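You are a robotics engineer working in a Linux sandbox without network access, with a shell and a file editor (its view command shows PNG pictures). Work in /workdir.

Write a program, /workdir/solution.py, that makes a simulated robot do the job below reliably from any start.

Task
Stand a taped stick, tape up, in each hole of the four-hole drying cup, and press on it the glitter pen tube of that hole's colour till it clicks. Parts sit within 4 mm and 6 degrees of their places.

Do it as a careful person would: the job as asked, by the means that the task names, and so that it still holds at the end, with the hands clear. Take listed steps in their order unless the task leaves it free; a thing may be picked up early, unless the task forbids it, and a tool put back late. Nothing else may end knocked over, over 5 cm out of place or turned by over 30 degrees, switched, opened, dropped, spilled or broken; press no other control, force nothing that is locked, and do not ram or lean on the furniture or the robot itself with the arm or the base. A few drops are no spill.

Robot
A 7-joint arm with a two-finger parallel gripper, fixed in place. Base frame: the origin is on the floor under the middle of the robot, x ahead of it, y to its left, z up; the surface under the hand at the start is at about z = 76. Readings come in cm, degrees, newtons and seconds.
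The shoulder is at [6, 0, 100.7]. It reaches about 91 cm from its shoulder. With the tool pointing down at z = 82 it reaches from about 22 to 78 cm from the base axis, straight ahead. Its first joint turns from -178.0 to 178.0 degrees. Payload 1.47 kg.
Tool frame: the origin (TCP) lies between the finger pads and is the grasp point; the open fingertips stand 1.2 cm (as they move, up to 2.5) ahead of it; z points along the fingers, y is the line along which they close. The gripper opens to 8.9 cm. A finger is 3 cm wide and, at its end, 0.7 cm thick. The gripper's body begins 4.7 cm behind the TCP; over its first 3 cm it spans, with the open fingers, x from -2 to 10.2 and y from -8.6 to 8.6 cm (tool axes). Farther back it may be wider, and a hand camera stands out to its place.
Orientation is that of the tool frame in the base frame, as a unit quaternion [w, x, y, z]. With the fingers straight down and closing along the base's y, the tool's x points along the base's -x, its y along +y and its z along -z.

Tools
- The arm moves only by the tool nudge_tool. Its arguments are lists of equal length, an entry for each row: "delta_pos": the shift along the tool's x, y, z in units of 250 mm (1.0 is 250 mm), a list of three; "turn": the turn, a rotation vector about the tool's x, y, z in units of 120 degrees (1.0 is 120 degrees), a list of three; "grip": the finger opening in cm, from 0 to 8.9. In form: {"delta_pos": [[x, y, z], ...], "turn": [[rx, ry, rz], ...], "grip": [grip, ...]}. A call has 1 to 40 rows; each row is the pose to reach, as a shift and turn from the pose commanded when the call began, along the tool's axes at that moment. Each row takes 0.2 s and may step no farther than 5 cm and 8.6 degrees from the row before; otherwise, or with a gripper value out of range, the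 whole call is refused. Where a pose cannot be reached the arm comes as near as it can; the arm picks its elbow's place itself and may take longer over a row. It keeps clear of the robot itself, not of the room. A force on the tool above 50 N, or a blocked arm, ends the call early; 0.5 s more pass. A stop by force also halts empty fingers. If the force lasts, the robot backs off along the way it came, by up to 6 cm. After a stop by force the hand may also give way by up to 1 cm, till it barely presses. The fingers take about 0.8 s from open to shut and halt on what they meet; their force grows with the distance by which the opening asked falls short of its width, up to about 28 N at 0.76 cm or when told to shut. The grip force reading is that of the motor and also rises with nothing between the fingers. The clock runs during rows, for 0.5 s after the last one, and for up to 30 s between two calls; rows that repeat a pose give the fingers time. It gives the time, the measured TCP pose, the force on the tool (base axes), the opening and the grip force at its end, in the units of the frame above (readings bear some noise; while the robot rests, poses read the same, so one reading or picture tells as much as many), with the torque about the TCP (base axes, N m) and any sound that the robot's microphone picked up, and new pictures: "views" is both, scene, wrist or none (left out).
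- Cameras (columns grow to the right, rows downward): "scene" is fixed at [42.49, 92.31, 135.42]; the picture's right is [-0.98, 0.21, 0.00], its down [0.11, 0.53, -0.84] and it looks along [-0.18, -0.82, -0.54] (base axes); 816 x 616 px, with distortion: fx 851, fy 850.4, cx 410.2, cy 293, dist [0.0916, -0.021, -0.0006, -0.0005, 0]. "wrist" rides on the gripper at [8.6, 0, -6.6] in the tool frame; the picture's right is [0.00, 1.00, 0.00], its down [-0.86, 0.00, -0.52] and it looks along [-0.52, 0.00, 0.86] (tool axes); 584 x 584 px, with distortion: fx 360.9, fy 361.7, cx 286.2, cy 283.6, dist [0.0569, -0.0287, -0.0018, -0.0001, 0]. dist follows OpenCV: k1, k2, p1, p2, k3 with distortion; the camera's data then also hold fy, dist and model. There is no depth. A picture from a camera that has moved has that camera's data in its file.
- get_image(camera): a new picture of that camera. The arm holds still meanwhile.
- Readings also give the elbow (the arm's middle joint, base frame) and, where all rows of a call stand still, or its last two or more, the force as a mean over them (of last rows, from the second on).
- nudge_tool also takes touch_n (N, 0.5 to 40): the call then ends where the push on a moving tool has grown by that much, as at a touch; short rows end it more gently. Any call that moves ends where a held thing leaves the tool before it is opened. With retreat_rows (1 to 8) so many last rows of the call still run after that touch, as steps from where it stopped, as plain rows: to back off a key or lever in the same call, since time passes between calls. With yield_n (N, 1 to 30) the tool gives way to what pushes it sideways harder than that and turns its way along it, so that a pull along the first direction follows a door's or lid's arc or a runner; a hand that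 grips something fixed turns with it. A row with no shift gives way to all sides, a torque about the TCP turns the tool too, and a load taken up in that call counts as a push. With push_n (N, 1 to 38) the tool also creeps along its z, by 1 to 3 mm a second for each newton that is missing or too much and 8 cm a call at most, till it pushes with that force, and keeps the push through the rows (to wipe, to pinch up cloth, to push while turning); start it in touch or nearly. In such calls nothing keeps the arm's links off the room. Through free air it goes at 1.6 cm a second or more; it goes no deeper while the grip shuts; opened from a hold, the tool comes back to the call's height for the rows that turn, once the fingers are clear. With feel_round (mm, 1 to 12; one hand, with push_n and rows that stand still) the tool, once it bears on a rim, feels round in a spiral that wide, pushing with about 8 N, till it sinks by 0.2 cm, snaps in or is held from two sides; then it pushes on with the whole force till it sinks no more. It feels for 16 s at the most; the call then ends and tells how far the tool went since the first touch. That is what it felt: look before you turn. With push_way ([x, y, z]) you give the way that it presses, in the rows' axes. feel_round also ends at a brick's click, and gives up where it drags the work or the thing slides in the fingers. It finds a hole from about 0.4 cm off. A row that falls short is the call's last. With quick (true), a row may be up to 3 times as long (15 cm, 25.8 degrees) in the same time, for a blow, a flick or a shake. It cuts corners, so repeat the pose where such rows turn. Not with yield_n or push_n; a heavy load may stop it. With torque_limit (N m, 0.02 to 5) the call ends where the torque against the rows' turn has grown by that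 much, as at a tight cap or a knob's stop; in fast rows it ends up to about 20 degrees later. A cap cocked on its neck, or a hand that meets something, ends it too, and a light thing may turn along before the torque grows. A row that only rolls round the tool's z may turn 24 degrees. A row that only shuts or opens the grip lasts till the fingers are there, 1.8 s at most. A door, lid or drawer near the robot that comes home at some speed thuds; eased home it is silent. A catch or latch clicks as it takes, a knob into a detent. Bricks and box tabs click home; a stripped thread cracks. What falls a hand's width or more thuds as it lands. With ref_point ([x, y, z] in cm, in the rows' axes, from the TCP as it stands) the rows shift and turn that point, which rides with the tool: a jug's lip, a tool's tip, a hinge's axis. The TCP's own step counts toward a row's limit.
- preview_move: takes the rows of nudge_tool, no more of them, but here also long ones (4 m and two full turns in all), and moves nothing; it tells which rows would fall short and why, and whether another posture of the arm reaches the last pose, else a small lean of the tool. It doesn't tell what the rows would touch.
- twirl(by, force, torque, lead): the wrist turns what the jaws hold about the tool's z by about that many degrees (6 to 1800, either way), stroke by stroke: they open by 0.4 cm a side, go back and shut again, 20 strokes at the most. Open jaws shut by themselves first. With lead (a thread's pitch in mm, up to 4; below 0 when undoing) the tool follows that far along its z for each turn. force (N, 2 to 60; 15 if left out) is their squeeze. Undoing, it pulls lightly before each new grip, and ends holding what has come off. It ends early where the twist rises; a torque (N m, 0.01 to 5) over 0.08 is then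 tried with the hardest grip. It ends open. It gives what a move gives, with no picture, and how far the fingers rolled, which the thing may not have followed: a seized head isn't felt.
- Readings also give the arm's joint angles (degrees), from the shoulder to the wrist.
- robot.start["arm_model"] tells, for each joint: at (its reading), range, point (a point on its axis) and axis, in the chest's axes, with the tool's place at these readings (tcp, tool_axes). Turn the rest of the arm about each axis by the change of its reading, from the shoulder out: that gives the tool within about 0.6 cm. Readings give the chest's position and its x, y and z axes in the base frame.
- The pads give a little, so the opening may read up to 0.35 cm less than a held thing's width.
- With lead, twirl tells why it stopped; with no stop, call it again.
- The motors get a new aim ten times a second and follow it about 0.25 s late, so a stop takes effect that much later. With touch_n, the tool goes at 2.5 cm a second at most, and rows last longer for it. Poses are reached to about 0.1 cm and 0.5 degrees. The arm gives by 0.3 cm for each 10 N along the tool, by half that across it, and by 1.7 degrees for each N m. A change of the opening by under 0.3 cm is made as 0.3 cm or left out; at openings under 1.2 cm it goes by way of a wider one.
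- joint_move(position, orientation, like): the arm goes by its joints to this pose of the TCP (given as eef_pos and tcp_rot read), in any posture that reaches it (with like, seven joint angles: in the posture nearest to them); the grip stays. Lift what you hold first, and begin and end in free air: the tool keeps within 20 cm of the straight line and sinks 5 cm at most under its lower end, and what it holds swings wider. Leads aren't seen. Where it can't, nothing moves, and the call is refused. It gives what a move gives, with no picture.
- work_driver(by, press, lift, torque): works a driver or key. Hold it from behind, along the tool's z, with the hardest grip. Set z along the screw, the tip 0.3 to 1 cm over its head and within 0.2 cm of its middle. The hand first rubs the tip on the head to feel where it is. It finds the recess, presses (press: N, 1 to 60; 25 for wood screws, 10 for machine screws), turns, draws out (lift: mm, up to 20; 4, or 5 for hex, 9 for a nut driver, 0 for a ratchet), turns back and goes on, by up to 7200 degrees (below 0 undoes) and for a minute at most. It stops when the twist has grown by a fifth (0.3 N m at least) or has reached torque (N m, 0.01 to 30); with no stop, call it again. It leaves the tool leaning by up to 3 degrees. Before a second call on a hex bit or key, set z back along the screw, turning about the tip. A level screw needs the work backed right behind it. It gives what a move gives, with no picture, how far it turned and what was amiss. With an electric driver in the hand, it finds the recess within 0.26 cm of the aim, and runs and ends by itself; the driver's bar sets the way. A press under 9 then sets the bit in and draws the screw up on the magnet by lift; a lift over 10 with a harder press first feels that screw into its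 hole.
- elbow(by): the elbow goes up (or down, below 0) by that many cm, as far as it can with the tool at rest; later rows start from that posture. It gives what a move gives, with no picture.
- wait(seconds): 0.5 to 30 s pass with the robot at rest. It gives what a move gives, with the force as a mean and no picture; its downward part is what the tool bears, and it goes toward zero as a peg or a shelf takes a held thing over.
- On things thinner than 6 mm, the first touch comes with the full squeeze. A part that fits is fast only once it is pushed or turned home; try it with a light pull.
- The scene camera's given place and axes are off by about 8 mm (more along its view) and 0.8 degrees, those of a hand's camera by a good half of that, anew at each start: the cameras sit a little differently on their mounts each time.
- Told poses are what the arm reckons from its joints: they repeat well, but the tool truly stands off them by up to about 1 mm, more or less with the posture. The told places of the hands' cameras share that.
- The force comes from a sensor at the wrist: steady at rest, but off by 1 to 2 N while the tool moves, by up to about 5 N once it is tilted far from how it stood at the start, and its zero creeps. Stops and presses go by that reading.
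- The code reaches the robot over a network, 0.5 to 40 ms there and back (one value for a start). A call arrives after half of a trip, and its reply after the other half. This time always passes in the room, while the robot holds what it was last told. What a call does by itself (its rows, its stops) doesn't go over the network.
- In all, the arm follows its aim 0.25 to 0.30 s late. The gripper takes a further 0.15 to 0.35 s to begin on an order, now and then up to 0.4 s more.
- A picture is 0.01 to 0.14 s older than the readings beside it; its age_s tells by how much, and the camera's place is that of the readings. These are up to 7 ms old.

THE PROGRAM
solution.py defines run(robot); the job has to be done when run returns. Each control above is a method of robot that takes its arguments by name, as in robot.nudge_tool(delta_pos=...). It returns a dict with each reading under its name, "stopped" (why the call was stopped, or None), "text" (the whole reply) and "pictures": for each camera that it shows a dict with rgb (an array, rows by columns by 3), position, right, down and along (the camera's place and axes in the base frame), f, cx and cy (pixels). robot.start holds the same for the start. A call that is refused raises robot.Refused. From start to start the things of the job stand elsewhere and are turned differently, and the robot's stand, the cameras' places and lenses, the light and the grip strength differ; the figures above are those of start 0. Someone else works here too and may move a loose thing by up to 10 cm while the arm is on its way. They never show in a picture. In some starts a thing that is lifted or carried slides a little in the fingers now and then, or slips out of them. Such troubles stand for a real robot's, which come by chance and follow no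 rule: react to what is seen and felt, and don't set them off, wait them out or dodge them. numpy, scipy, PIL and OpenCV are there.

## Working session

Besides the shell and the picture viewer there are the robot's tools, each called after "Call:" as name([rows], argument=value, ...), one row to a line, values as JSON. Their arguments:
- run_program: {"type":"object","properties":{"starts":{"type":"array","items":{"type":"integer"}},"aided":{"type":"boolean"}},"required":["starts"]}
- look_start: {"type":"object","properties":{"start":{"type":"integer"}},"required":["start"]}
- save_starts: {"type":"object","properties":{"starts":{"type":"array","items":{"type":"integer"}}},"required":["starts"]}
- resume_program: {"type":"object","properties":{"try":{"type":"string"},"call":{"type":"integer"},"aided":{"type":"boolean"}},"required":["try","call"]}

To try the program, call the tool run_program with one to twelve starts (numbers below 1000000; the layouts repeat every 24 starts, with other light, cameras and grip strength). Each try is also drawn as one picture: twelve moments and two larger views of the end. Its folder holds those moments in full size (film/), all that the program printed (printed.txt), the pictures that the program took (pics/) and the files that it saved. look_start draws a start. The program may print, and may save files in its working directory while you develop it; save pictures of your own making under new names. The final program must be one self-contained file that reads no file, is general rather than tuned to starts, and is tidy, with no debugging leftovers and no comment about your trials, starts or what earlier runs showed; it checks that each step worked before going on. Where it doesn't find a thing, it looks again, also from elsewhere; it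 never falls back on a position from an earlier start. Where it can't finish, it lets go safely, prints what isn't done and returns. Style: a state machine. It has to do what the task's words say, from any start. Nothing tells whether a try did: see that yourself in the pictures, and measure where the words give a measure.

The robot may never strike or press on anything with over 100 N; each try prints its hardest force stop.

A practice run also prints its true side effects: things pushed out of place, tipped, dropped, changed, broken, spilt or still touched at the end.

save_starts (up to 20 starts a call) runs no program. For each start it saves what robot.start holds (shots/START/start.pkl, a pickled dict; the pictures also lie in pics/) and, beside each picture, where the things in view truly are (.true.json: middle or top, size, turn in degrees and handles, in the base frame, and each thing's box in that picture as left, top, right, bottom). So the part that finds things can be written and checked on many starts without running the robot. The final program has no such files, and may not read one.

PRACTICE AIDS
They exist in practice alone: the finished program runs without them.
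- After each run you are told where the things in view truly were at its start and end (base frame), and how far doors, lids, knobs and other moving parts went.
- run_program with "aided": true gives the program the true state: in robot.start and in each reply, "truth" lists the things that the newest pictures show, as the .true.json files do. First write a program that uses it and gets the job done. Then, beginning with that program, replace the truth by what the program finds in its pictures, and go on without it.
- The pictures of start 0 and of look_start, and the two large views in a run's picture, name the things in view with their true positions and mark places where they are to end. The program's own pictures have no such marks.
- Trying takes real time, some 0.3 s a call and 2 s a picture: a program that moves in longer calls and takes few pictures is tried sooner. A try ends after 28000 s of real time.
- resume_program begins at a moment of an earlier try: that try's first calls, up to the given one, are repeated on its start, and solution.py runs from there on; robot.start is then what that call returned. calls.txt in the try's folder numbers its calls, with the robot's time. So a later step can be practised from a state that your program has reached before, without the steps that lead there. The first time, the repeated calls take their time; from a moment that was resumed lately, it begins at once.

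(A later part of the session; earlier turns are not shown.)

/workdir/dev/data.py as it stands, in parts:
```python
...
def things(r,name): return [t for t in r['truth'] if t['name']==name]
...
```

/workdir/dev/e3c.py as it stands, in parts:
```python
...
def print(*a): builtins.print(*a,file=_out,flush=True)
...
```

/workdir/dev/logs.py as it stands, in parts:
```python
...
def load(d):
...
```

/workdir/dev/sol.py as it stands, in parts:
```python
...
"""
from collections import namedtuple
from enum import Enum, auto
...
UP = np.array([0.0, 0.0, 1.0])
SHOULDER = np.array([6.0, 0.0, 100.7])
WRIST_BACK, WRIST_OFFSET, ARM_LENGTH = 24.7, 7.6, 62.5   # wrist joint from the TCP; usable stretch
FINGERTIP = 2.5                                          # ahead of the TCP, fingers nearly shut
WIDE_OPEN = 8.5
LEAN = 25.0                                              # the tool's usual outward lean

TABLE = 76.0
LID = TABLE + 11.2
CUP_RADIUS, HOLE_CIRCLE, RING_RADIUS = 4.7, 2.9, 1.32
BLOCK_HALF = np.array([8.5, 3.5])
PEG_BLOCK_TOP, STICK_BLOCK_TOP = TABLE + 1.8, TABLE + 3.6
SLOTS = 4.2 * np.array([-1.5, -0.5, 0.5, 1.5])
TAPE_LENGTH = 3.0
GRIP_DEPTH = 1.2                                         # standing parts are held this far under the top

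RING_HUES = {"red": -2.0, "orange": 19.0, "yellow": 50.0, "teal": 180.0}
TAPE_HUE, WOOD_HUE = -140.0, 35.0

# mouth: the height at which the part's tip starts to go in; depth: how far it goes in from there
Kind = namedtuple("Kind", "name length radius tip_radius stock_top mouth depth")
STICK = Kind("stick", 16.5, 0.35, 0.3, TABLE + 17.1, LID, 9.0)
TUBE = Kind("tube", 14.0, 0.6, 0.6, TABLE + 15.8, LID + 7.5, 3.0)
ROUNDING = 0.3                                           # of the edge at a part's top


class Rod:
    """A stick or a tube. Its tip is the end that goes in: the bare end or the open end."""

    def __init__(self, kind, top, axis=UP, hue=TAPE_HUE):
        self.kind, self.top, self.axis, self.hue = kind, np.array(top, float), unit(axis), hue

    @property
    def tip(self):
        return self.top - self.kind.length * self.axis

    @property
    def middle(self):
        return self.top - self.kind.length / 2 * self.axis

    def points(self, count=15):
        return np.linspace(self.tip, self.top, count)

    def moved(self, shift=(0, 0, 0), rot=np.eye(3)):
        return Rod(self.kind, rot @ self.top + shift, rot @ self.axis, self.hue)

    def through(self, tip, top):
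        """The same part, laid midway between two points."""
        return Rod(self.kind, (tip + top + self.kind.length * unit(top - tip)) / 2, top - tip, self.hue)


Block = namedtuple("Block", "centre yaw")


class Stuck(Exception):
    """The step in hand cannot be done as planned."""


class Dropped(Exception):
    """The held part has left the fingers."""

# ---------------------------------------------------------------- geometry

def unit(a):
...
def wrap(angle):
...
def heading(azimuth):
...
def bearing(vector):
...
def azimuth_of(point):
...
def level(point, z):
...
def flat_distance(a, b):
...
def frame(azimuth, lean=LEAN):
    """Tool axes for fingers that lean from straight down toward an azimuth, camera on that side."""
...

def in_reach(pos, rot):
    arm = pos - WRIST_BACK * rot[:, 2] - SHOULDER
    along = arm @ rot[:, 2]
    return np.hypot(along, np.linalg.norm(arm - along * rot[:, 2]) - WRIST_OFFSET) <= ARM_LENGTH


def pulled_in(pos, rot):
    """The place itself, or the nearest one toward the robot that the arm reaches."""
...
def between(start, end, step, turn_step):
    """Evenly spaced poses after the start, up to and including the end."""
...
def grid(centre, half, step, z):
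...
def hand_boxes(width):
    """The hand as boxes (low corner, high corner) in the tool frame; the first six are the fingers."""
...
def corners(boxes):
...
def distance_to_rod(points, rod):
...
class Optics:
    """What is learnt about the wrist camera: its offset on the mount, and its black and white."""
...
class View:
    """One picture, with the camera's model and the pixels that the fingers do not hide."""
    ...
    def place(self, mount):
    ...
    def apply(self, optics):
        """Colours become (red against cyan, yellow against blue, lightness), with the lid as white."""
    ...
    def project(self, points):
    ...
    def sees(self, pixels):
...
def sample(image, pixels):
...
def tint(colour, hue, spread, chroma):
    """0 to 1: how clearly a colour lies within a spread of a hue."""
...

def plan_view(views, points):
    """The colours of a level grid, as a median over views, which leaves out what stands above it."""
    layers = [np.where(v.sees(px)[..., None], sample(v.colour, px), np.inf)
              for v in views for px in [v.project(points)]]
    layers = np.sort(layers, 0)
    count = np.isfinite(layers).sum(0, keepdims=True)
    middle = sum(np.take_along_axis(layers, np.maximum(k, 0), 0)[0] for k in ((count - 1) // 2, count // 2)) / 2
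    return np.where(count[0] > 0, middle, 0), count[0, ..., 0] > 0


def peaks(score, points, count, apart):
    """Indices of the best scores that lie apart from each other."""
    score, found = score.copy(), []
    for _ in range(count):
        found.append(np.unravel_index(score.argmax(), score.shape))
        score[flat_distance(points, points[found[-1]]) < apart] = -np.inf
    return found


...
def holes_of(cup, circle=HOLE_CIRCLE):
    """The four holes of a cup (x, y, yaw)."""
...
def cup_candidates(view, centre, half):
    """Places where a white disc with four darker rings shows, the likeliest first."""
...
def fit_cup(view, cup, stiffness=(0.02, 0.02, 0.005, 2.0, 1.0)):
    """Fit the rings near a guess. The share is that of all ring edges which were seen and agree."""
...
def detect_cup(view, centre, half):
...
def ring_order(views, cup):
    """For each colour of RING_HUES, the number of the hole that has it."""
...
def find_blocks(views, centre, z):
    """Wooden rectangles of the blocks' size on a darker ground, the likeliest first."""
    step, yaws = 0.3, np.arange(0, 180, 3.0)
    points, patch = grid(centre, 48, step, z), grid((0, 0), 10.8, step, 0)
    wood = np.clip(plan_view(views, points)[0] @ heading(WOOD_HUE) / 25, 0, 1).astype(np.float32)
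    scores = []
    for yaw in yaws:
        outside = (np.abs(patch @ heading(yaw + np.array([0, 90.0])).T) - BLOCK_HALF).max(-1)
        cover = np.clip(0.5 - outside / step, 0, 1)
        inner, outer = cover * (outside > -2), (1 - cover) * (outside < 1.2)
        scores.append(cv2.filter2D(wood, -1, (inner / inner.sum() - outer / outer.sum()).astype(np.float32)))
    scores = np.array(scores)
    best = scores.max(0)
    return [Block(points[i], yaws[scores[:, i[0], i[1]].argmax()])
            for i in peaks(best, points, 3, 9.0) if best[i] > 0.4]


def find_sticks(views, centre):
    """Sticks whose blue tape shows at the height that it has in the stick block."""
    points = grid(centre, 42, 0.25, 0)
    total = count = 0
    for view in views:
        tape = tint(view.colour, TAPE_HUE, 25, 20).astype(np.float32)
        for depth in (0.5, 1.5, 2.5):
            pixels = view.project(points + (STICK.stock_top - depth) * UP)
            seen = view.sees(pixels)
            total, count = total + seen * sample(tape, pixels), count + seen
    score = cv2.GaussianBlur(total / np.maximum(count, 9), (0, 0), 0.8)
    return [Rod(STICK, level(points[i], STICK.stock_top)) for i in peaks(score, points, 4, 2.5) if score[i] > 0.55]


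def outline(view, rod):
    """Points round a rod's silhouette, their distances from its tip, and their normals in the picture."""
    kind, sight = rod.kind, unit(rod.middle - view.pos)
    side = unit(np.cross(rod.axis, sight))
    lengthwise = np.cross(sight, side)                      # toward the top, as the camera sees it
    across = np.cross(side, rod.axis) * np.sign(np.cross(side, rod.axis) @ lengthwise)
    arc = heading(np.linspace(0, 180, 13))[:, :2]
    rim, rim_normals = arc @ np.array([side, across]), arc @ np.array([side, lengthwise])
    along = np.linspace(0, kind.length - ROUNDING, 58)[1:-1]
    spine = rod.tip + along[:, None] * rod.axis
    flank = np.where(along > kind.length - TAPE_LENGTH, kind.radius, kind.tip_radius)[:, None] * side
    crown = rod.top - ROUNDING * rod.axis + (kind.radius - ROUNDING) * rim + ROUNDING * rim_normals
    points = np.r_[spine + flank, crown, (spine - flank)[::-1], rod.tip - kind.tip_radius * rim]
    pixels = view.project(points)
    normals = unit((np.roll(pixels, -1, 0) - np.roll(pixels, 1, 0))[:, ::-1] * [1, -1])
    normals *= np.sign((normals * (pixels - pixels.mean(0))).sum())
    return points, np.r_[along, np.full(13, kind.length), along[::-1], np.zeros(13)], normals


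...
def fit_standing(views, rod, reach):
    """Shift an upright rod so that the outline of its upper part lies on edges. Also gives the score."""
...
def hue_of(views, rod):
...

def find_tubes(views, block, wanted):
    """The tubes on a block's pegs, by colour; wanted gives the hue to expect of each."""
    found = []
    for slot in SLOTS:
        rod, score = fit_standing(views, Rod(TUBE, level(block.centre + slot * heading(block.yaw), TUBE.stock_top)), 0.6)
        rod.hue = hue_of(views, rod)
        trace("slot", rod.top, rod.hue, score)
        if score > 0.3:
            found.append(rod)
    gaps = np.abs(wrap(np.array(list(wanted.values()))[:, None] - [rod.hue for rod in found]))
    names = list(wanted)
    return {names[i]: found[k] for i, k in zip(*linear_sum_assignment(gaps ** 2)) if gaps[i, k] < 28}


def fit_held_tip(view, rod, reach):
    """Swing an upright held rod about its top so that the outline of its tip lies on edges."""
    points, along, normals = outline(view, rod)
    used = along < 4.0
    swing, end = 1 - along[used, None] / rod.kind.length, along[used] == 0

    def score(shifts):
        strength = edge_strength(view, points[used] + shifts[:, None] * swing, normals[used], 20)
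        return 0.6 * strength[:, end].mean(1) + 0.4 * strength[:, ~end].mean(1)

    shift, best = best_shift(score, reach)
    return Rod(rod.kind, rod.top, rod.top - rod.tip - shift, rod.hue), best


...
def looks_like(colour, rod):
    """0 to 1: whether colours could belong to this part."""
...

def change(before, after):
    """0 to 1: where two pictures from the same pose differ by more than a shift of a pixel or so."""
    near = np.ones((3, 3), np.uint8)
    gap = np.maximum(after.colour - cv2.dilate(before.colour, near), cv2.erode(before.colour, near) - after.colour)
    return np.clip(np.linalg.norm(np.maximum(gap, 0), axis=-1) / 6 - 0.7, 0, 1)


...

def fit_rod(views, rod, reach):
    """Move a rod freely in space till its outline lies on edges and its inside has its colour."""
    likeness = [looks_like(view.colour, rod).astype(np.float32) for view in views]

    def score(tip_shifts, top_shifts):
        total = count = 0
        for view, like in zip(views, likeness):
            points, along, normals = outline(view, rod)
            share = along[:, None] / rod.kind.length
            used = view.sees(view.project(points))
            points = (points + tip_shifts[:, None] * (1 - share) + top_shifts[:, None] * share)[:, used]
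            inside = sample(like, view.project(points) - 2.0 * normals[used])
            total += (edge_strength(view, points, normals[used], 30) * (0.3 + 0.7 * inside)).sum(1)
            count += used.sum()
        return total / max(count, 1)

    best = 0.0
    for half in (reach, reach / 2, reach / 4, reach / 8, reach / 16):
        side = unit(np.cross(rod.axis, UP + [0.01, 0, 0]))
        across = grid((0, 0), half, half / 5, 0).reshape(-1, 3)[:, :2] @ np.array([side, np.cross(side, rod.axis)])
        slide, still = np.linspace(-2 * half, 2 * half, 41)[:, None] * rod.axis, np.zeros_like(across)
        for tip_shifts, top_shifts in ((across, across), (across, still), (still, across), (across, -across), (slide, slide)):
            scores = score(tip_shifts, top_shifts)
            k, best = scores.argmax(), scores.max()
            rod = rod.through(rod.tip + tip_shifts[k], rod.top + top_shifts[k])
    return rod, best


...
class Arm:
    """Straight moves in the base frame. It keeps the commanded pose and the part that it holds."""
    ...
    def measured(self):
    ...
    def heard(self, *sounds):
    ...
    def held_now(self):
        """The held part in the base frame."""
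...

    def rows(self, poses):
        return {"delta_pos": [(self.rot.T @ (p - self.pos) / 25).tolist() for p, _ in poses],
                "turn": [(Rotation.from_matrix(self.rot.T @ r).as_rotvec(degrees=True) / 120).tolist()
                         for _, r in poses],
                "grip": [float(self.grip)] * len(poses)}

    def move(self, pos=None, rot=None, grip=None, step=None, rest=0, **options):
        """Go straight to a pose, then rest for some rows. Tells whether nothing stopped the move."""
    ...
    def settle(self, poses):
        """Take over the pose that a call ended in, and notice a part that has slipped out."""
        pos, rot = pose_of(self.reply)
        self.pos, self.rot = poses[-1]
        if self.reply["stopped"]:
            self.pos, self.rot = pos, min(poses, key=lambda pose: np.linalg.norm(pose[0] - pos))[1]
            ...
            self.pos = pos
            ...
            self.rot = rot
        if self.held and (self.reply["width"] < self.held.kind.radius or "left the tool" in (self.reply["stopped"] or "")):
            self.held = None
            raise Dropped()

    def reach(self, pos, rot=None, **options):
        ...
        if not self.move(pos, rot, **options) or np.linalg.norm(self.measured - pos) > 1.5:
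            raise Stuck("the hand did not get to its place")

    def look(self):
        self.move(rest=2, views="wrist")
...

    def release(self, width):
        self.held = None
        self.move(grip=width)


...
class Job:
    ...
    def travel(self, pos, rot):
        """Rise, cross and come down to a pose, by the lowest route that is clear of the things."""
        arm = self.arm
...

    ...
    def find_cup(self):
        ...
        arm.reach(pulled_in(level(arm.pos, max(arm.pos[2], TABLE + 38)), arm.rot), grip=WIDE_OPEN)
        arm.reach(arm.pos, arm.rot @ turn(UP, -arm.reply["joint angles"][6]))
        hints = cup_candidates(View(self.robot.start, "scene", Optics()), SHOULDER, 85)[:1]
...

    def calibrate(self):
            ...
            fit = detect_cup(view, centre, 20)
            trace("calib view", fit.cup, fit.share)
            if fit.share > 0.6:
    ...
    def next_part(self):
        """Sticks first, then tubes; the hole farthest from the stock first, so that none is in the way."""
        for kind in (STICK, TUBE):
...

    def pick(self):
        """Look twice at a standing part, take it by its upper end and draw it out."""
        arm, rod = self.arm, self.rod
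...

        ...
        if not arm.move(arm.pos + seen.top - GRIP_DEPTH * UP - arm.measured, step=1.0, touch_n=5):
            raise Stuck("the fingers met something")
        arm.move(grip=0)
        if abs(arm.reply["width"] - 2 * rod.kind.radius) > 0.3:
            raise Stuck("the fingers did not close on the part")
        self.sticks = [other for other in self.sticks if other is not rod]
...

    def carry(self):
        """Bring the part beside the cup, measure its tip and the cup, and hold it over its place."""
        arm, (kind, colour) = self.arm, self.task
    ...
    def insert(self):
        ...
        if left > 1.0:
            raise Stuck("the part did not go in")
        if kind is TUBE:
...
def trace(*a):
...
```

View /workdir/tmp/held.png

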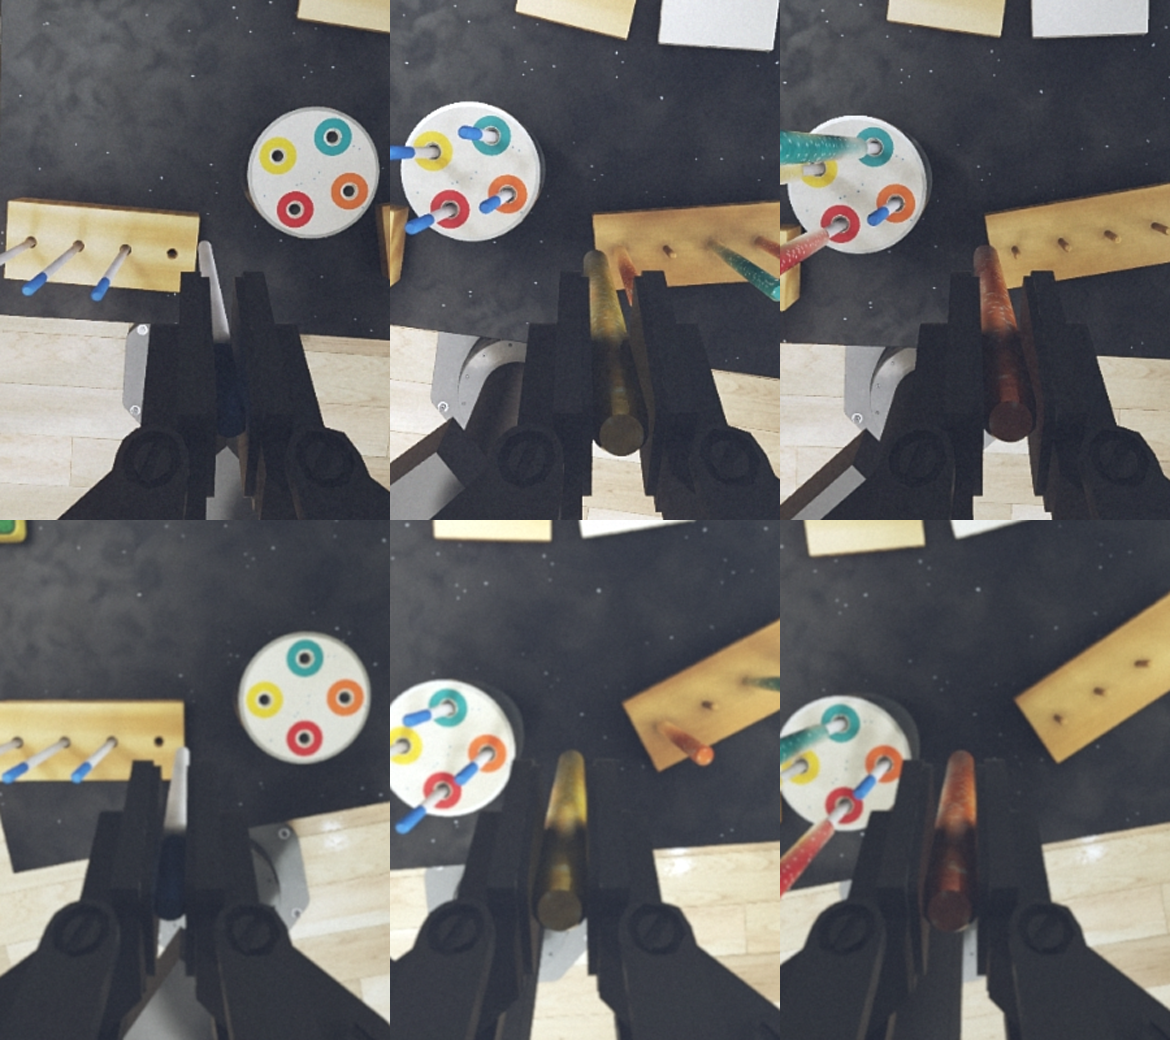

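```bash
cd /workdir && cat > tmp/w.py <<'E'
import pickle,numpy as np,glob
np.set_printoptions(precision=2,suppress=True,linewidth=220)
for d in sorted(glob.glob('runs/009*')+glob.glob('runs/010*')):
    L=pickle.load(open(d+'/log.pkl','rb'))
    w=[(round(r['width'],2),round(r['grasp_force'])) for n,r in L if r.get('grasp_force',0)>10]
    print(d,sorted(set(w)))
L=pickle.load(open('runs/009_start48/log.pkl','rb'))
for k in list(range(49,56))+list(range(149,160)):
    r=L[k][1]; print(k,r['_kw'],r['clock'],r['eef_pos'],r['contact_force'],r['width'],r['stopped'],[l for l in r['text'].split('\n') if 'heard' in l])
print([t for t in L[40][1]['truth'] if 'block' in t['name']])
E
python tmp/w.py; grep -h "inserted\|pressed\|room" runs/009_start4*/out.txt | tr '\n' ';'
```

```text
runs/009_start48 [(0.67, 24), (0.67, 25), (0.7, 24), (0.7, 25), (0.7, 26), (1.15, 24), (1.15, 25), (1.15, 26), (1.22, 24), (1.22, 25), (1.22, 26)]
runs/009_start49 [(0.68, 19), (0.68, 20), (0.72, 19), (0.72, 20), (0.72, 21), (1.16, 20), (1.2, 19), (1.2, 20), (1.2, 21)]
runs/010_start50 [(0.0, 22), (0.0, 23), (0.71, 27), (0.71, 28), (1.15, 28), (1.2, 28)]
runs/010_start53 [(0.0, 23), (0.73, 27), (0.73, 28), (1.19, 27), (1.19, 28)]
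runs/010_start56 [(0.0, 21), (0.68, 26), (0.72, 25), (0.72, 26), (1.15, 26), (1.15, 27)]
runs/010_start61 [(0.0, 22), (0.0, 23), (0.69, 27), (0.69, 28), (0.73, 27), (0.73, 28), (1.16, 28), (1.19, 28)]
49 {'views': 'wrist'} 70.1 [41.67, 41.5, 103.85] [0.9, 0.4, 0.4] 0.67 None []
50 {'views': 'none'} 70.9 [41.8, 41.52, 103.21] [0.7, 0.1, 0.4] 0.67 None []
51 {'touch_n': 5, 'views': 'none'} 75.7 [41.87, 41.56, 93.59] [1.1, 0.3, 1.0] 0.67 stopped in row 21: the force on the tool changed by as much as was asked; the commanded pose now lies on the row's line, as far along as the tool got []
52 {'views': 'none'} 76.8 [41.87, 41.56, 93.58] [0.9, 0.2, 0.5] 1.89 None []
53 {'views': 'none'} 77.8 [41.81, 41.5, 97.59] [0.4, 0.2, 0.3] 1.89 None []
54 {'views': 'none'} 78.5 [41.77, 41.46, 99.64] [0.6, 0.1, 0.5] 1.89 None []
55 {'views': 'none'} 79.3 [39.91, 39.05, 99.76] [0.5, 0.0, 0.2] 1.89 None []
149 {'views': 'wrist'} 206.7 [38.23, 43.23, 108.91] [1.0, 0.1, 0.5] 1.22 None []
150 {'views': 'none'} 207.4 [38.32, 43.26, 108.13] [0.9, 0.3, 0.5] 1.22 None []
151 {'touch_n': 5, 'views': 'none'} 210.0 [38.33, 43.26, 104.62] [0.8, 0.2, 1.9] 1.22 stopped in row 9: the force on the tool changed by as much as was asked; the commanded pose now lies on the row's line, as far along as the tool got []
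152 {'views': 'none'} 211.1 [38.28, 43.28, 104.59] [0.8, 0.2, 6.3] 1.22 None []
153 {'views': 'none'} 212.3 [38.33, 43.26, 104.55] [0.1, -0.2, 10.3] 1.22 None []
154 {'views': 'none'} 213.4 [38.37, 43.35, 104.53] [0.1, -0.6, 14.3] 1.22 None []
155 {'views': 'none'} 214.6 [38.37, 43.4, 104.43] [0.1, -0.3, 17.9] 1.22 None ['heard: snap']
156 {'views': 'none'} 215.3 [38.29, 43.29, 104.52] [1.2, 0.8, 0.3] 1.22 None []
157 {'views': 'none'} 216.5 [38.31, 43.17, 104.53] [1.0, 0.2, 0.4] 2.4 None []
158 {'views': 'none'} 217.4 [38.33, 43.26, 108.58] [1.5, 0.4, 0.7] 2.4 None []
159 {'views': 'none'} 218.2 [38.27, 43.21, 110.7] [0.9, 0.1, 0.4] 2.4 None []
[{'name': 'stick block', 'centre': [22.0, 46.2, 77.8], 'size': [17.0, 7.0, 3.6], 'yaw': -46.0, 'tilt': 0, 'foot_top_z': [76.0, 79.6]}, {'name': 'peg block', 'centre': [48.9, 24.4, 78.3], 'size': [17.0, 7.0, 4.6], 'yaw': -33.0, 'tilt': 0, 'foot_top_z': [76.0, 80.6]}]
32 room 0.70 0.00;51 inserted 0.11 [1.1, 0.3, 1.0];57 room 0.70 0.00;76 inserted 0.01 [0.9, 0.2, 1.2];82 room 0.70 0.00;101 inserted -0.03 [1.0, 0.1, 1.6];107 room 0.70 0.00;126 inserted 0.01 [1.3, 0.6, 1.1];132 room 0.70 -45.00;151 inserted 0.11 [0.8, 0.2, 1.9];155 pressed True 17.90;162 room 0.70 45.00;181 inserted 0.08 [1.0, 0.2, 1.9];185 pressed True 16.50;192 room 0.70 0.00;211 inserted 0.12 [0.9, 0.4, 1.7];215 pressed True 17.00;222 room 0.70 0.00;241 inserted 0.21 [0.8, 0.2, 1.9];245 pressed True 16.90;31 room 0.70 0.00;50 inserted 0.00 [0.7, 0.5, 0.8];56 room 0.70 0.00;75 inserted 0.02 [1.1, 0.5, 0.8];81 room 0.70 0.00;100 inserted 0.01 [0.9, 0.5, 0.3];106 room 0.70 0.00;125 inserted 0.01 [0.8, 0.2, 0.7];131 room 0.70 -15.00;150 inserted 0.12 [-0.1, 0.0, 1.4];154 pressed True 17.20;161 room 0.70 -15.00;180 inserted 0.17 [0.0, 0.1, 1.5];183 pressed True 13.50;190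 room 0.70 0.00;209 inserted 0.15 [-0.1, 0.2, 1.5];212 pressed True 13.90;219 room 0.70 0.00;238 inserted 0.17 [-0.4, 0.3, 1.2];241 pressed True 13.30;
```

```bash
cd /workdir && cp -r src tmp/src_v1 && python - <<'E'
import re
p='src/a_base.py'; s=open(p).read()
s=s.replace('''FINGERTIP = 2.5                                          # ahead of the TCP, fingers nearly shut
''','''FINGERTIP = 2.5                                          # ahead of the TCP, fingers nearly shut
CAMERA_OUT, CAMERA_BACK = 8.6, 6.6                       # the hand's camera from the TCP
''')
s=s.replace('''PEG_BLOCK_TOP, STICK_BLOCK_TOP = TABLE + 1.8, TABLE + 3.6
''','''PEG_HEIGHT = 2.8
''')
s=s.replace('''TAPE_LENGTH = 3.0
GRIP_DEPTH = 1.2                                         # standing parts are held this far under the top
''','''TAPE_LENGTH = 3.0
ROUNDING = 0.3                                           # of the edge at a part's top
OVERHEAD = TABLE + 37                                    # the empty hand clears everything from here up
''')
a=s.index('# mouth: the height'); b=s.index('# ---------------------------------------------------------------- geometry')
s=s[:a]+'''# mouth: the height at which the part's tip starts to go in; depth: how far it goes in from there
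Kind = namedtuple("Kind", "name length radius tip_radius block_top stock_top mouth depth")
STICK = Kind("stick", 16.5, 0.35, 0.3, TABLE + 3.6, TABLE + 17.1, LID, 9.0)
TUBE = Kind("tube", 14.0, 0.6, 0.6, TABLE + 1.8, TABLE + 15.8, LID + 7.5, 3.0)

Task = namedtuple("Task", "kind colour")
TASKS = [Task(kind, colour) for kind in (STICK, TUBE) for colour in RING_HUES]

# How a part sits in the fingers: the angle between the two, how far ahead of the TCP the part
# passes, and how far under its top.
Hold = namedtuple("Hold", "lean ahead down")
TOP_HOLD = Hold(LEAN, 0.0, 1.2)

Block = namedtuple("Block", "centre yaw")


class Trouble(Exception):
    """The step in hand did not go as planned."""


class Rod:
    """A stick or a tube. Its tip is the end that goes in: the bare end or the open end."""

    def __init__(self, kind, top, axis=UP, colour=None, hue=TAPE_HUE):
        self.kind, self.top, self.axis = kind, np.array(top, float), unit(axis)
        self.colour, self.hue = colour, hue

    @property
    def tip(self):
        return self.top - self.kind.length * self.axis

    @property
    def middle(self):
        return self.top - self.kind.length / 2 * self.axis

    @property
    def upright(self):
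        return self.axis[2] > np.cos(np.radians(8))

    def points(self):
        return np.linspace(self.tip, self.top, 25)

    def at(self, top, axis=UP):
        return Rod(self.kind, top, axis, self.colour, self.hue)

    def moved(self, shift=(0, 0, 0), rot=np.eye(3)):
        return self.at(rot @ self.top + shift, rot @ self.axis)

    def through(self, tip, top):
        """The same part, laid midway between two points."""
        return self.at((tip + top + self.kind.length * unit(top - tip)) / 2, top - tip)

    def in_hold(self, hold):
        """The same part in the tool frame."""
        axis = frame(0.0, hold.lean)[2]
        return self.at(hold.ahead * UP + hold.down * axis, axis)


'''+s[b:]
s=s.replace('''def in_reach(pos, rot):''','''def twist(pos, rot):
    """How far the tool is turned from facing straight out from the shoulder."""
    return wrap(bearing(rot[:, 1]) + 90 - azimuth_of(pos))


def in_reach(pos, rot):''')
open(p,'w').write(s)

p='src/b_vision.py'; s=open(p).read()
a=s.index('def plan_view('); b=s.index('def peaks(')
s=s[:a]+'''def median_at(images, points):
    """The median of (view, image) pairs at points in space, and whether any view shows each."""
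    layers = np.sort([np.where(view.sees(pixels)[..., None], sample(image, pixels), np.inf)
                      for view, image in images for pixels in [view.project(points)]], 0)
    count = np.isfinite(layers).sum(0, keepdims=True)
    middle = sum(np.take_along_axis(layers, np.maximum(k, 0), 0)[0] for k in ((count - 1) // 2, count // 2)) / 2
    return np.where(count[0] > 0, middle, 0), count[0, ..., 0] > 0


def support(masks, points):
    """The mean of (view, mask) pairs at points in space; low where few views show a point."""
    total = count = 0
    for view, mask in masks:
        pixels = view.project(points)
        seen = view.sees(pixels)
        total, count = total + seen * sample(mask, pixels), count + seen
    return total / np.maximum(count, 2.8)


'''+s[b:]
s=s.replace('''    wood = np.clip(plan_view(views, points)[0] @ heading(WOOD_HUE) / 25, 0, 1).astype(np.float32)''','''    plan = median_at([(view, view.colour) for view in views], points)[0]
    wood = np.clip(plan @ heading(WOOD_HUE) / 25, 0, 1).astype(np.float32)''')
a=s.index('def find_sticks('); b=s.index('def outline(')
s=s[:a]+'''def find_sticks(views, cup):
    """Sticks outside the cup whose blue tape shows at the height that it has in the stick block."""
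    points = grid(cup, 42, 0.25, STICK.stock_top)
    tape = [(view, tint(view.colour, TAPE_HUE, 25, 20).astype(np.float32)) for view in views]
    score = np.mean([support(tape, points - depth * UP) for depth in (0.5, 1.5, 2.5)], 0)
    score = cv2.GaussianBlur(score, (0, 0), 0.8) * (flat_distance(points, cup) > CUP_RADIUS + 1)
    return [fit_standing(views, Rod(STICK, points[i]), 0.4)[0] for i in peaks(score, points, 4, 2.5) if score[i] > 0.55]


'''+s[b:]
a=s.index('def find_tubes('); b=s.index('def fit_held_tip(')
s=s[:a]+'''def seen_standing(views, rod, reach):
    """The rod where it stands within a reach of its expected place, or None."""
    rod, score = fit_standing(views, rod, reach)
    trace("standing", rod.top, score, hue_of(views, rod), rod.hue)
    return rod if score > 0.3 and abs(wrap(hue_of(views, rod) - rod.hue)) < 28 else None


def find_tubes(views, block, hues):
    """The tubes on a block's pegs; hues gives the colours to look for and the hue to expect of each."""
    found = []
    for slot in SLOTS:
        rod, score = fit_standing(views, Rod(TUBE, level(block.centre + slot * heading(block.yaw), TUBE.stock_top)), 0.6)
        trace("slot", rod.top, hue_of(views, rod), score)
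        if score > 0.3:
            found.append((rod.top, hue_of(views, rod)))
    gaps = np.abs(wrap(np.array(list(hues.values()))[:, None] - [hue for _, hue in found]))
    return [Rod(TUBE, found[k][0], UP, list(hues)[i], found[k][1])
            for i, k in zip(*linear_sum_assignment(gaps ** 2)) if gaps[i, k] < 28]


'''+s[b:]
s=s.replace('''    return Rod(rod.kind, rod.top, rod.top - rod.tip - shift, rod.hue), best''','''    return rod.at(rod.top, rod.top - rod.tip - shift), best''')
a=s.index('def change('); b=s.index('def fit_rod(')
s=s[:a]+'''def tone(view):
    """The colours of a view in a form that shade and exposure hardly change."""
    light = np.maximum(view.colour[..., 2:] + 10, 5)
    return np.dstack([view.colour[..., :2] / light, 0.2 * np.log(light)])


def blank_out(view, rods):
    """Mark the pixels on some rods as telling nothing."""
    for rod in rods:
        hull = cv2.convexHull(view.project(outline(view, rod)[0]).astype(np.int32))
        cv2.fillConvexPoly(view.free, hull, 0)
        cv2.polylines(view.free, [hull], True, 0, 5)


def find_fallen(before, views, rod, centre):
    """The rod, lying any way, where its colour shows in the views but did not before; and a score."""
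    near = np.ones((5, 5), np.uint8)
    masks = [(view, looks_like(view.colour, rod).astype(np.float32)) for view in views]
    tones = [(view, tone(view)) for view in views]
    ranges = [(view, np.dstack([cv2.erode(tone(view), near), cv2.dilate(tone(view), near)])) for view in before]

    def evidence(points):
        now, (then, known) = median_at(tones, points)[0], median_at(ranges, points)
        change = np.linalg.norm(now - np.clip(now, then[..., :3], then[..., 3:]), axis=-1)
        return support(masks, points) * known * np.clip(change / 0.08 - 0.5, 0, 1)

    length, floor = rod.kind.length, TABLE + rod.kind.tip_radius
    layers = (grid(centre, 42, 0.4, z).reshape(-1, 3) for z in np.arange(floor, LID + 15, 0.6))
    cloud = np.concatenate([layer[support(masks, layer) > 0.5] for layer in layers])
    cloud = cloud[evidence(cloud) > 0.5] if len(cloud) else cloud
    if len(cloud) < 5:
        return rod, 0.0
    a, b = cloud[np.random.default_rng(0).integers(len(cloud), size=(2, 60000))]
    usable = np.argsort(np.abs(np.linalg.norm(b - a, axis=1) - 0.7 * length) // 3, kind="stable")[:3000]
    count = int(2 * length)
    lines = ((a + b) / 2)[usable, None] + unit(b - a)[usable, None] * np.linspace(-length, length, 2 * count + 1)[:, None]
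    sums = np.cumsum(np.where(lines[..., 2] > TABLE - 0.3, evidence(lines), -1), 1)
    score = (sums[:, count:] - sums[:, :-count]) / count
    line, start = np.unravel_index(score.argmax(), score.shape)
    ends = sorted([lines[line, start + 1], lines[line, start + count]], key=lambda end: end[2])
    return rod.through(*ends), score.max()


'''+s[b:]
s=s.rstrip('\n')+'''


def top_first(views, rod):
    """The rod with its ends named rightly: a stick's top is taped, and a tube's tip shows a dark bore."""
    turned = rod.through(rod.top, rod.tip)
    if rod.kind is STICK:
        tape = [(view, tint(view.colour, TAPE_HUE, 25, 15).astype(np.float32)) for view in views]
        return max(rod, turned, key=lambda way: support(tape, way.points()[-4:-1]).sum())
    if abs(rod.axis[2]) > 0.4:
        return max(rod, turned, key=lambda way: way.axis[2])
    return max(rod, turned, key=lambda way: bore_score(views, way))


def bore_score(views, rod):
    """How clearly a dark spot shows in the face of a tube's tip, in the view that faces it best."""
    view = max(views, key=lambda view: unit(rod.tip - view.pos) @ rod.axis)
    strength = view.colour @ heading(rod.hue)
    strength = (strength / np.median(sample(strength, view.project(rod.points()[2:8])))).astype(np.float32)
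    side = unit(np.cross(rod.axis, UP))
    ring = heading(np.arange(0, 360, 22.5))[:, :2] @ np.array([side, np.cross(side, rod.axis)])
    centres = rod.tip + grid((0, 0), 0.3, 0.03, 0).reshape(-1, 3)[:, :2] @ np.array([side, rod.axis])
    rim, bore = (sample(strength, view.project(centres[:, None] + radius * ring)) for radius in (0.52, 0.2))
    trace("bore", unit(rod.tip - view.pos) @ rod.axis, (rim.mean(1) - bore.mean(1)).max())
    return (rim.mean(1) - bore.mean(1)).max()


'''
open(p,'w').write(s)

p='src/c_arm.py'; s=open(p).read()
s=s.replace('''        if self.held and (self.reply["width"] < self.held.kind.radius or "left the tool" in (self.reply["stopped"] or "")):
            self.held = None
            raise Dropped()
''','''        if self.held and (self.reply["width"] < 0.3 or "left the tool" in (self.reply["stopped"] or "")):
            self.held = None
            raise Trouble("the part slipped out of the fingers")
''')
s=s.replace('raise Stuck(','raise Trouble(')
s=s.replace('''    def rows(self''','''    def hold(self, rod):
        """Note a part, given in the base frame, as held."""
        self.held = rod.moved(-self.measured).moved(rot=self.rot.T)

    def rows(self''')
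s=s.replace('''    def look(self):''','''    def rise(self, z):
        if self.pos[2] < z:
            self.reach(pulled_in(level(self.pos, z), self.rot))

    def look(self):''')
s=s.replace('''    def release(self, width):
        self.held = None
        self.move(grip=width)
''','''    def let_go(self):
        """Open the fingers just enough to free what is between them."""
        self.held = None
        self.move(grip=self.reply["width"] + 1.2)
''')
open(p,'w').write(s)
E
cat > src/d_scene.py <<'E'
# ---------------------------------------------------------------- what stands where, and where the hand fits

class Scene:
    def __init__(self):
        self.cup, self.hole_number = None, {}
        self.hues = dict(RING_HUES)     # of the tubes
        self.blocks = {}                # kind -> Block
        self.loose = []                 # parts that are not in the cup yet
        self.placed = set()             # tasks that are done

    def hole(self, colour):
        return holes_of(self.cup)[self.hole_number[colour]]

    def home(self, task):
        """A part as it stands when its task is done."""
        kind, colour = task
        top = level(self.hole(colour), kind.mouth - kind.depth + kind.length)
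        return Rod(STICK, top) if kind is STICK else Rod(TUBE, top, UP, colour, self.hues[colour])

    def rods(self):
        return self.loose + [self.home(task) for task in self.placed]

    def missing(self):
        """A likeness of each part whose place is not known."""
        known = [rod.colour for rod in self.rods()]
        sticks = [self.home(task) for task in TASKS if task.kind is STICK][known.count(None):]
        return sticks + [self.home(task) for task in TASKS if task.kind is TUBE and task.colour not in known]

    def ground(self, point):
        """The height of the table, block or lid under a point."""
        if flat_distance(point, self.cup) < CUP_RADIUS:
            return LID
        for block in self.blocks.values():
            if (np.abs(heading(block.yaw + np.array([0, 90.0])) @ (point - block.centre)) < BLOCK_HALF).all():
                return block.centre[2]
        return TABLE

    def obstacles(self, spare):
        """Balls (x, y, z, radius) that fill out everything on the table but one part."""
        clouds = [(rod.points(), rod.kind.radius) for rod in self.rods() if rod is not spare]
        if self.cup is not None:
            ring, centre = heading(np.arange(0, 360, 12.0)), level(self.cup, 0)
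            clouds += [(centre + z * UP + (CUP_RADIUS - 0.5) * ring, 0.5) for z in np.arange(LID - 0.5, TABLE, -2.0)]
            clouds += [(centre + (LID - 0.5) * UP + radius * ring, 0.5) for radius in (1.0, 2.6)]
        for kind, block in self.blocks.items():
            axes = heading(block.yaw + np.array([0, 90.0]))
            spots = np.array(list(product(np.linspace(-1, 1, 17), np.linspace(-1, 1, 7)))) * (BLOCK_HALF - 0.4)
            clouds.append((block.centre - 0.5 * UP + spots @ axes, 0.5))
            if kind is TUBE:
                clouds += [(block.centre + SLOTS[:, None] * axes[0] + z * UP, 0.4) for z in (1.2, PEG_HEIGHT - 0.4)]
        return np.concatenate([np.c_[cloud, np.full(len(cloud), r)] for cloud, r in clouds] + [np.zeros((1, 4))])

    def clearance(self, poses, width, held=None, spare=None):
        """The least gap that the hand, and a part in it, leave to the table and the things in any of these poses."""
        balls, boxes = self.obstacles(spare), hand_boxes(width)
        extremes = np.concatenate([corners(boxes).reshape(-1, 3)] + ([held.points()] if held else []))
        least = np.inf
        for pos, rot in poses:
            local = (balls[:, :3] - pos) @ rot
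            beyond = np.maximum(boxes[:, None, 0] - local, local - boxes[:, None, 1])
            gaps = (np.linalg.norm(np.maximum(beyond, 0), axis=-1) + np.minimum(beyond.max(-1), 0)).min(0)
            if held:
                gaps = np.minimum(gaps, distance_to_rod(local, held) - held.kind.radius)
            least = min(least, (gaps - balls[:, 3]).min(), (extremes @ rot[2]).min() + pos[2] - TABLE)
        return least

    def room(self, poses, width, held=None, spare=None):
        """The clearance up to what is ample; below zero where a pose is out of reach."""
        if not all(in_reach(*pose) for pose in poses):
            return -1.0
        return min(self.clearance(poses, width, held, spare), 0.6)

    def plan_top_grasp(self, rod, width):
        """The azimuth from which to take a standing part."""
        def merit(swing):
            azimuth = azimuth_of(rod.top) + swing
            places = [rod.top - back * heading(azimuth) + above * UP for back, above in PICK_LOOKS + [(0, -TOP_HOLD.down)]]
            return self.room([(pos, frame(azimuth)) for pos in places], width, spare=rod) - abs(swing) / 600

        swing = max(np.arange(-135, 136, 15.0), key=merit)
        trace("room", merit(swing), swing)
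        if merit(swing) < 0:
            raise Trouble("there is no room to take hold of the part")
        return azimuth_of(rod.top) + swing

    def plan_side_grasp(self, rod, width, task):
        """A hold and the tool's axes for a fallen part, with room for the hand both here and at the cup."""
        tilt = Rotation.align_vectors([rod.axis], [UP])[0].as_matrix()
        depths = ((50, 0.5), (75, 1.0), (90, 1.2), (90, 1.7), (90, FINGERTIP + 0.1 - rod.kind.tip_radius))
        for down, (lean, ahead) in product((1.6, 4.6, 3.0, 6.0, 7.5, 9.0), depths):
            held = rod.in_hold(Hold(lean, ahead, down))

            def merit(roll):
                rot = tilt @ frame(bearing(rod.axis) + roll, lean)
                poses = [(rod.top - rot @ (held.top + back * UP), rot) for back in (0.4, 2.0, 4.0, SIDE_APPROACH)]
                return self.room(poses, width, spare=rod) - abs(roll) / 150

            roll = max(np.arange(-48, 49, 6.0), key=merit)
            if merit(roll) > 0.25 and self.plan_delivery(held, task, rod):
                trace("side grasp", lean, ahead, down, roll, merit(roll))
                return held, tilt @ frame(bearing(rod.axis) + roll, lean)
        raise Trouble("there is no room to take hold of the fallen part")

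    def plan_delivery(self, held, task, spare=None):
        """The tool's azimuth and the side of the cup from which to bring in a held part, or None."""
        hole, centre, kind = self.hole(task.colour), level(self.cup, LID), task.kind
        sides = [bearing(block.centre - centre) for block in [self.blocks.get(kind)] if block] + [bearing(hole - centre)]
        lowest = max(kind.mouth - kind.depth, LID + 2.4 - kind.length + held.top @ held.axis)
        width = 2 * kind.radius + 1.2

        def merit(option):
            swing, side = option
            rot = upright_frame(azimuth_of(hole) + swing, held)
            above = level(hole, carry_height(kind)) - rot @ held.tip
            coming = [(above + step * heading(side), rot) for step in (0, 1.5, 3)]
            going = [(level(hole, z) - rot @ held.tip, rot) for z in np.linspace(carry_height(kind), lowest, 4)]
            room = min(self.room(coming, width, held, spare), self.room(going, width, spare=spare))
            return room - abs(swing) / 600 - 0.1 * (side != sides[0])

        swing, side = best = max(product(np.arange(-120, 121, 15.0), sides), key=merit)
        trace("delivery", swing, sides.index(side), merit(best))
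        return (azimuth_of(hole) + swing, side, lowest) if merit(best) > 0.1 else None


def upright_frame(azimuth, held):
    """Tool axes in which a held part stands upright."""
    return frame(azimuth, np.degrees(np.arctan2(held.axis[0], -held.axis[2])))


def carry_height(kind):
    """Where a part's tip travels, over the sticks in the cup."""
    return TUBE.mouth + (1.5 if kind is STICK else 2.2)


E
cat > src/e_job.py <<'E'
# ---------------------------------------------------------------- the job

class State(Enum):
    FIND_CUP = auto()
    CALIBRATE = auto()
    SURVEY = auto()
    SEARCH = auto()
    NEXT_PART = auto()
    PICK = auto()
    PICK_FALLEN = auto()
    CARRY = auto()
    INSERT = auto()
    PRESS = auto()
    RELEASE = auto()
    RECOVER = auto()
    PUT_BACK = auto()
    VERIFY = auto()
    DONE = auto()


class Job:
    """The state machine. Each state is a method that returns the next state or raises Trouble."""

    def __init__(self, robot):
        self.robot, self.arm, self.scene = robot, Arm(robot), Scene()
        self.task = self.rod = None     # the task in hand, and its part
        self.taken_at = None            # the pose in which that part was grasped
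        self.lowest = None              # how far down its tip can be brought
        self.first_views = self.views = None
        self.fruitless = 0              # searches in a row that found nothing
        self.lost = 0                   # parts given up as gone
        self.setbacks = Counter()       # by task
        self.unclicked = Counter()      # presses without a click, by task

    def run(self):
        state = State.FIND_CUP
        while state is not State.DONE:
            trace("STATE", state.name, self.task and (self.task[0].name, self.task[1]))
            try:
                state = getattr(self, state.name.lower())()
            except (Trouble, self.robot.Refused) as trouble:
                print(f"{state.name}: {trouble}")
                trace("TROUBLE", trouble)
                self.setbacks[self.task] += 1
                state = State.RECOVER if self.setbacks[self.task] <= MOST_SETBACKS + 3 else State.DONE
        self.report()

    def report(self):
        if self.arm.held:
            self.arm.let_go()
        undone = [f"{task.kind.name} of the {task.colour} hole" for task in TASKS if task not in self.scene.placed]
        print("Not done: " + ", ".join(undone) if undone else "All four sticks stand in the cup, each with its tube on.")
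        for task in self.scene.placed:
            if self.unclicked[task] >= MOST_PRESSES:
                print(f"The {task.colour} tube was pressed hard, but no click was heard.")

    # ------------------------------------------------------------ moving and looking

    def travel(self, pos, rot):
        """Rise, cross and come down to a pose, by the lowest route that is clear of the things."""
        arm, last_joint = self.arm, self.arm.reply["joint angles"][6]
        roll = last_joint - wrap(last_joint - twist(pos, rot) + twist(arm.pos, arm.rot))
        floor, aside = max(pos[2], arm.pos[2]), heading(bearing(pos - arm.pos) + 90)
        heights = [floor] + [z for z in TABLE + np.array([28.0, 35.0, 45.0]) if z > floor]
        for z, detour in product(heights, (0, 12, -12)):
            legs = [(arm.pos, arm.rot), (pos, rot)]
            if detour or abs(roll) > 120:
                middle = (arm.pos + pos) / 2 + detour * aside
                legs.insert(1, (middle, frame(azimuth_of(middle) + twist(arm.pos, arm.rot) + roll / 2)))
            legs = [(pulled_in(level(p, z), r), r) for p, r in legs]
            crossing = [pose for a, b in zip(legs, legs[1:]) for pose in between(a, b, 1.5, 5.0)]
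            descent = between(legs[-1], (pos, rot), 1.5, 5.0)
            if all(self.scene.clearance(poses, arm.reply["width"], arm.held) > gap
                   for poses, gap in ((crossing, 1.0), (descent, 0.1))):
                for p, r in legs + [(pos, rot)]:
                    if np.linalg.norm(p - arm.pos) > 0.05 or not np.allclose(r, arm.rot, atol=0.005):
                        arm.reach(p, r)
                return
        raise Trouble("there is no clear way for the hand")

    def look_from(self, pos, rot):
        self.travel(pulled_in(pos, rot), rot)
        return self.arm.look()

    def look_round(self, shift):
        """Pictures of the whole work place from six stations, all moved round the robot by an angle."""
        self.arm.rise(OVERHEAD)
        self.arm.move(grip=WIDE_OPEN)
        centre, views = level(self.scene.cup, 0), []
        for swing, back, lean in ((0, 2, 20), (22, 5, 25), (22, 18, 42), (0, 18, 42), (-22, 18, 42), (-22, 5, 25)):
            azimuth, radius = azimuth_of(centre) + swing + shift, max(flat_distance(centre, SHOULDER) - back, 36)
            views.append(self.look_from(level(SHOULDER + radius * heading(azimuth), OVERHEAD), frame(azimuth, lean)))
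        return views

    def look_across(self, spot, azimuth):
        """A slanting picture of a spot, from the side that an azimuth names and as low as the things allow."""
        rot = frame(azimuth, 0)
        for z in np.arange(spot[2] + 8, OVERHEAD + 4, 4.0):
            pos = pulled_in(level(spot, z) + (0.85 * (z + CAMERA_BACK - spot[2]) - CAMERA_OUT) * heading(azimuth), rot)
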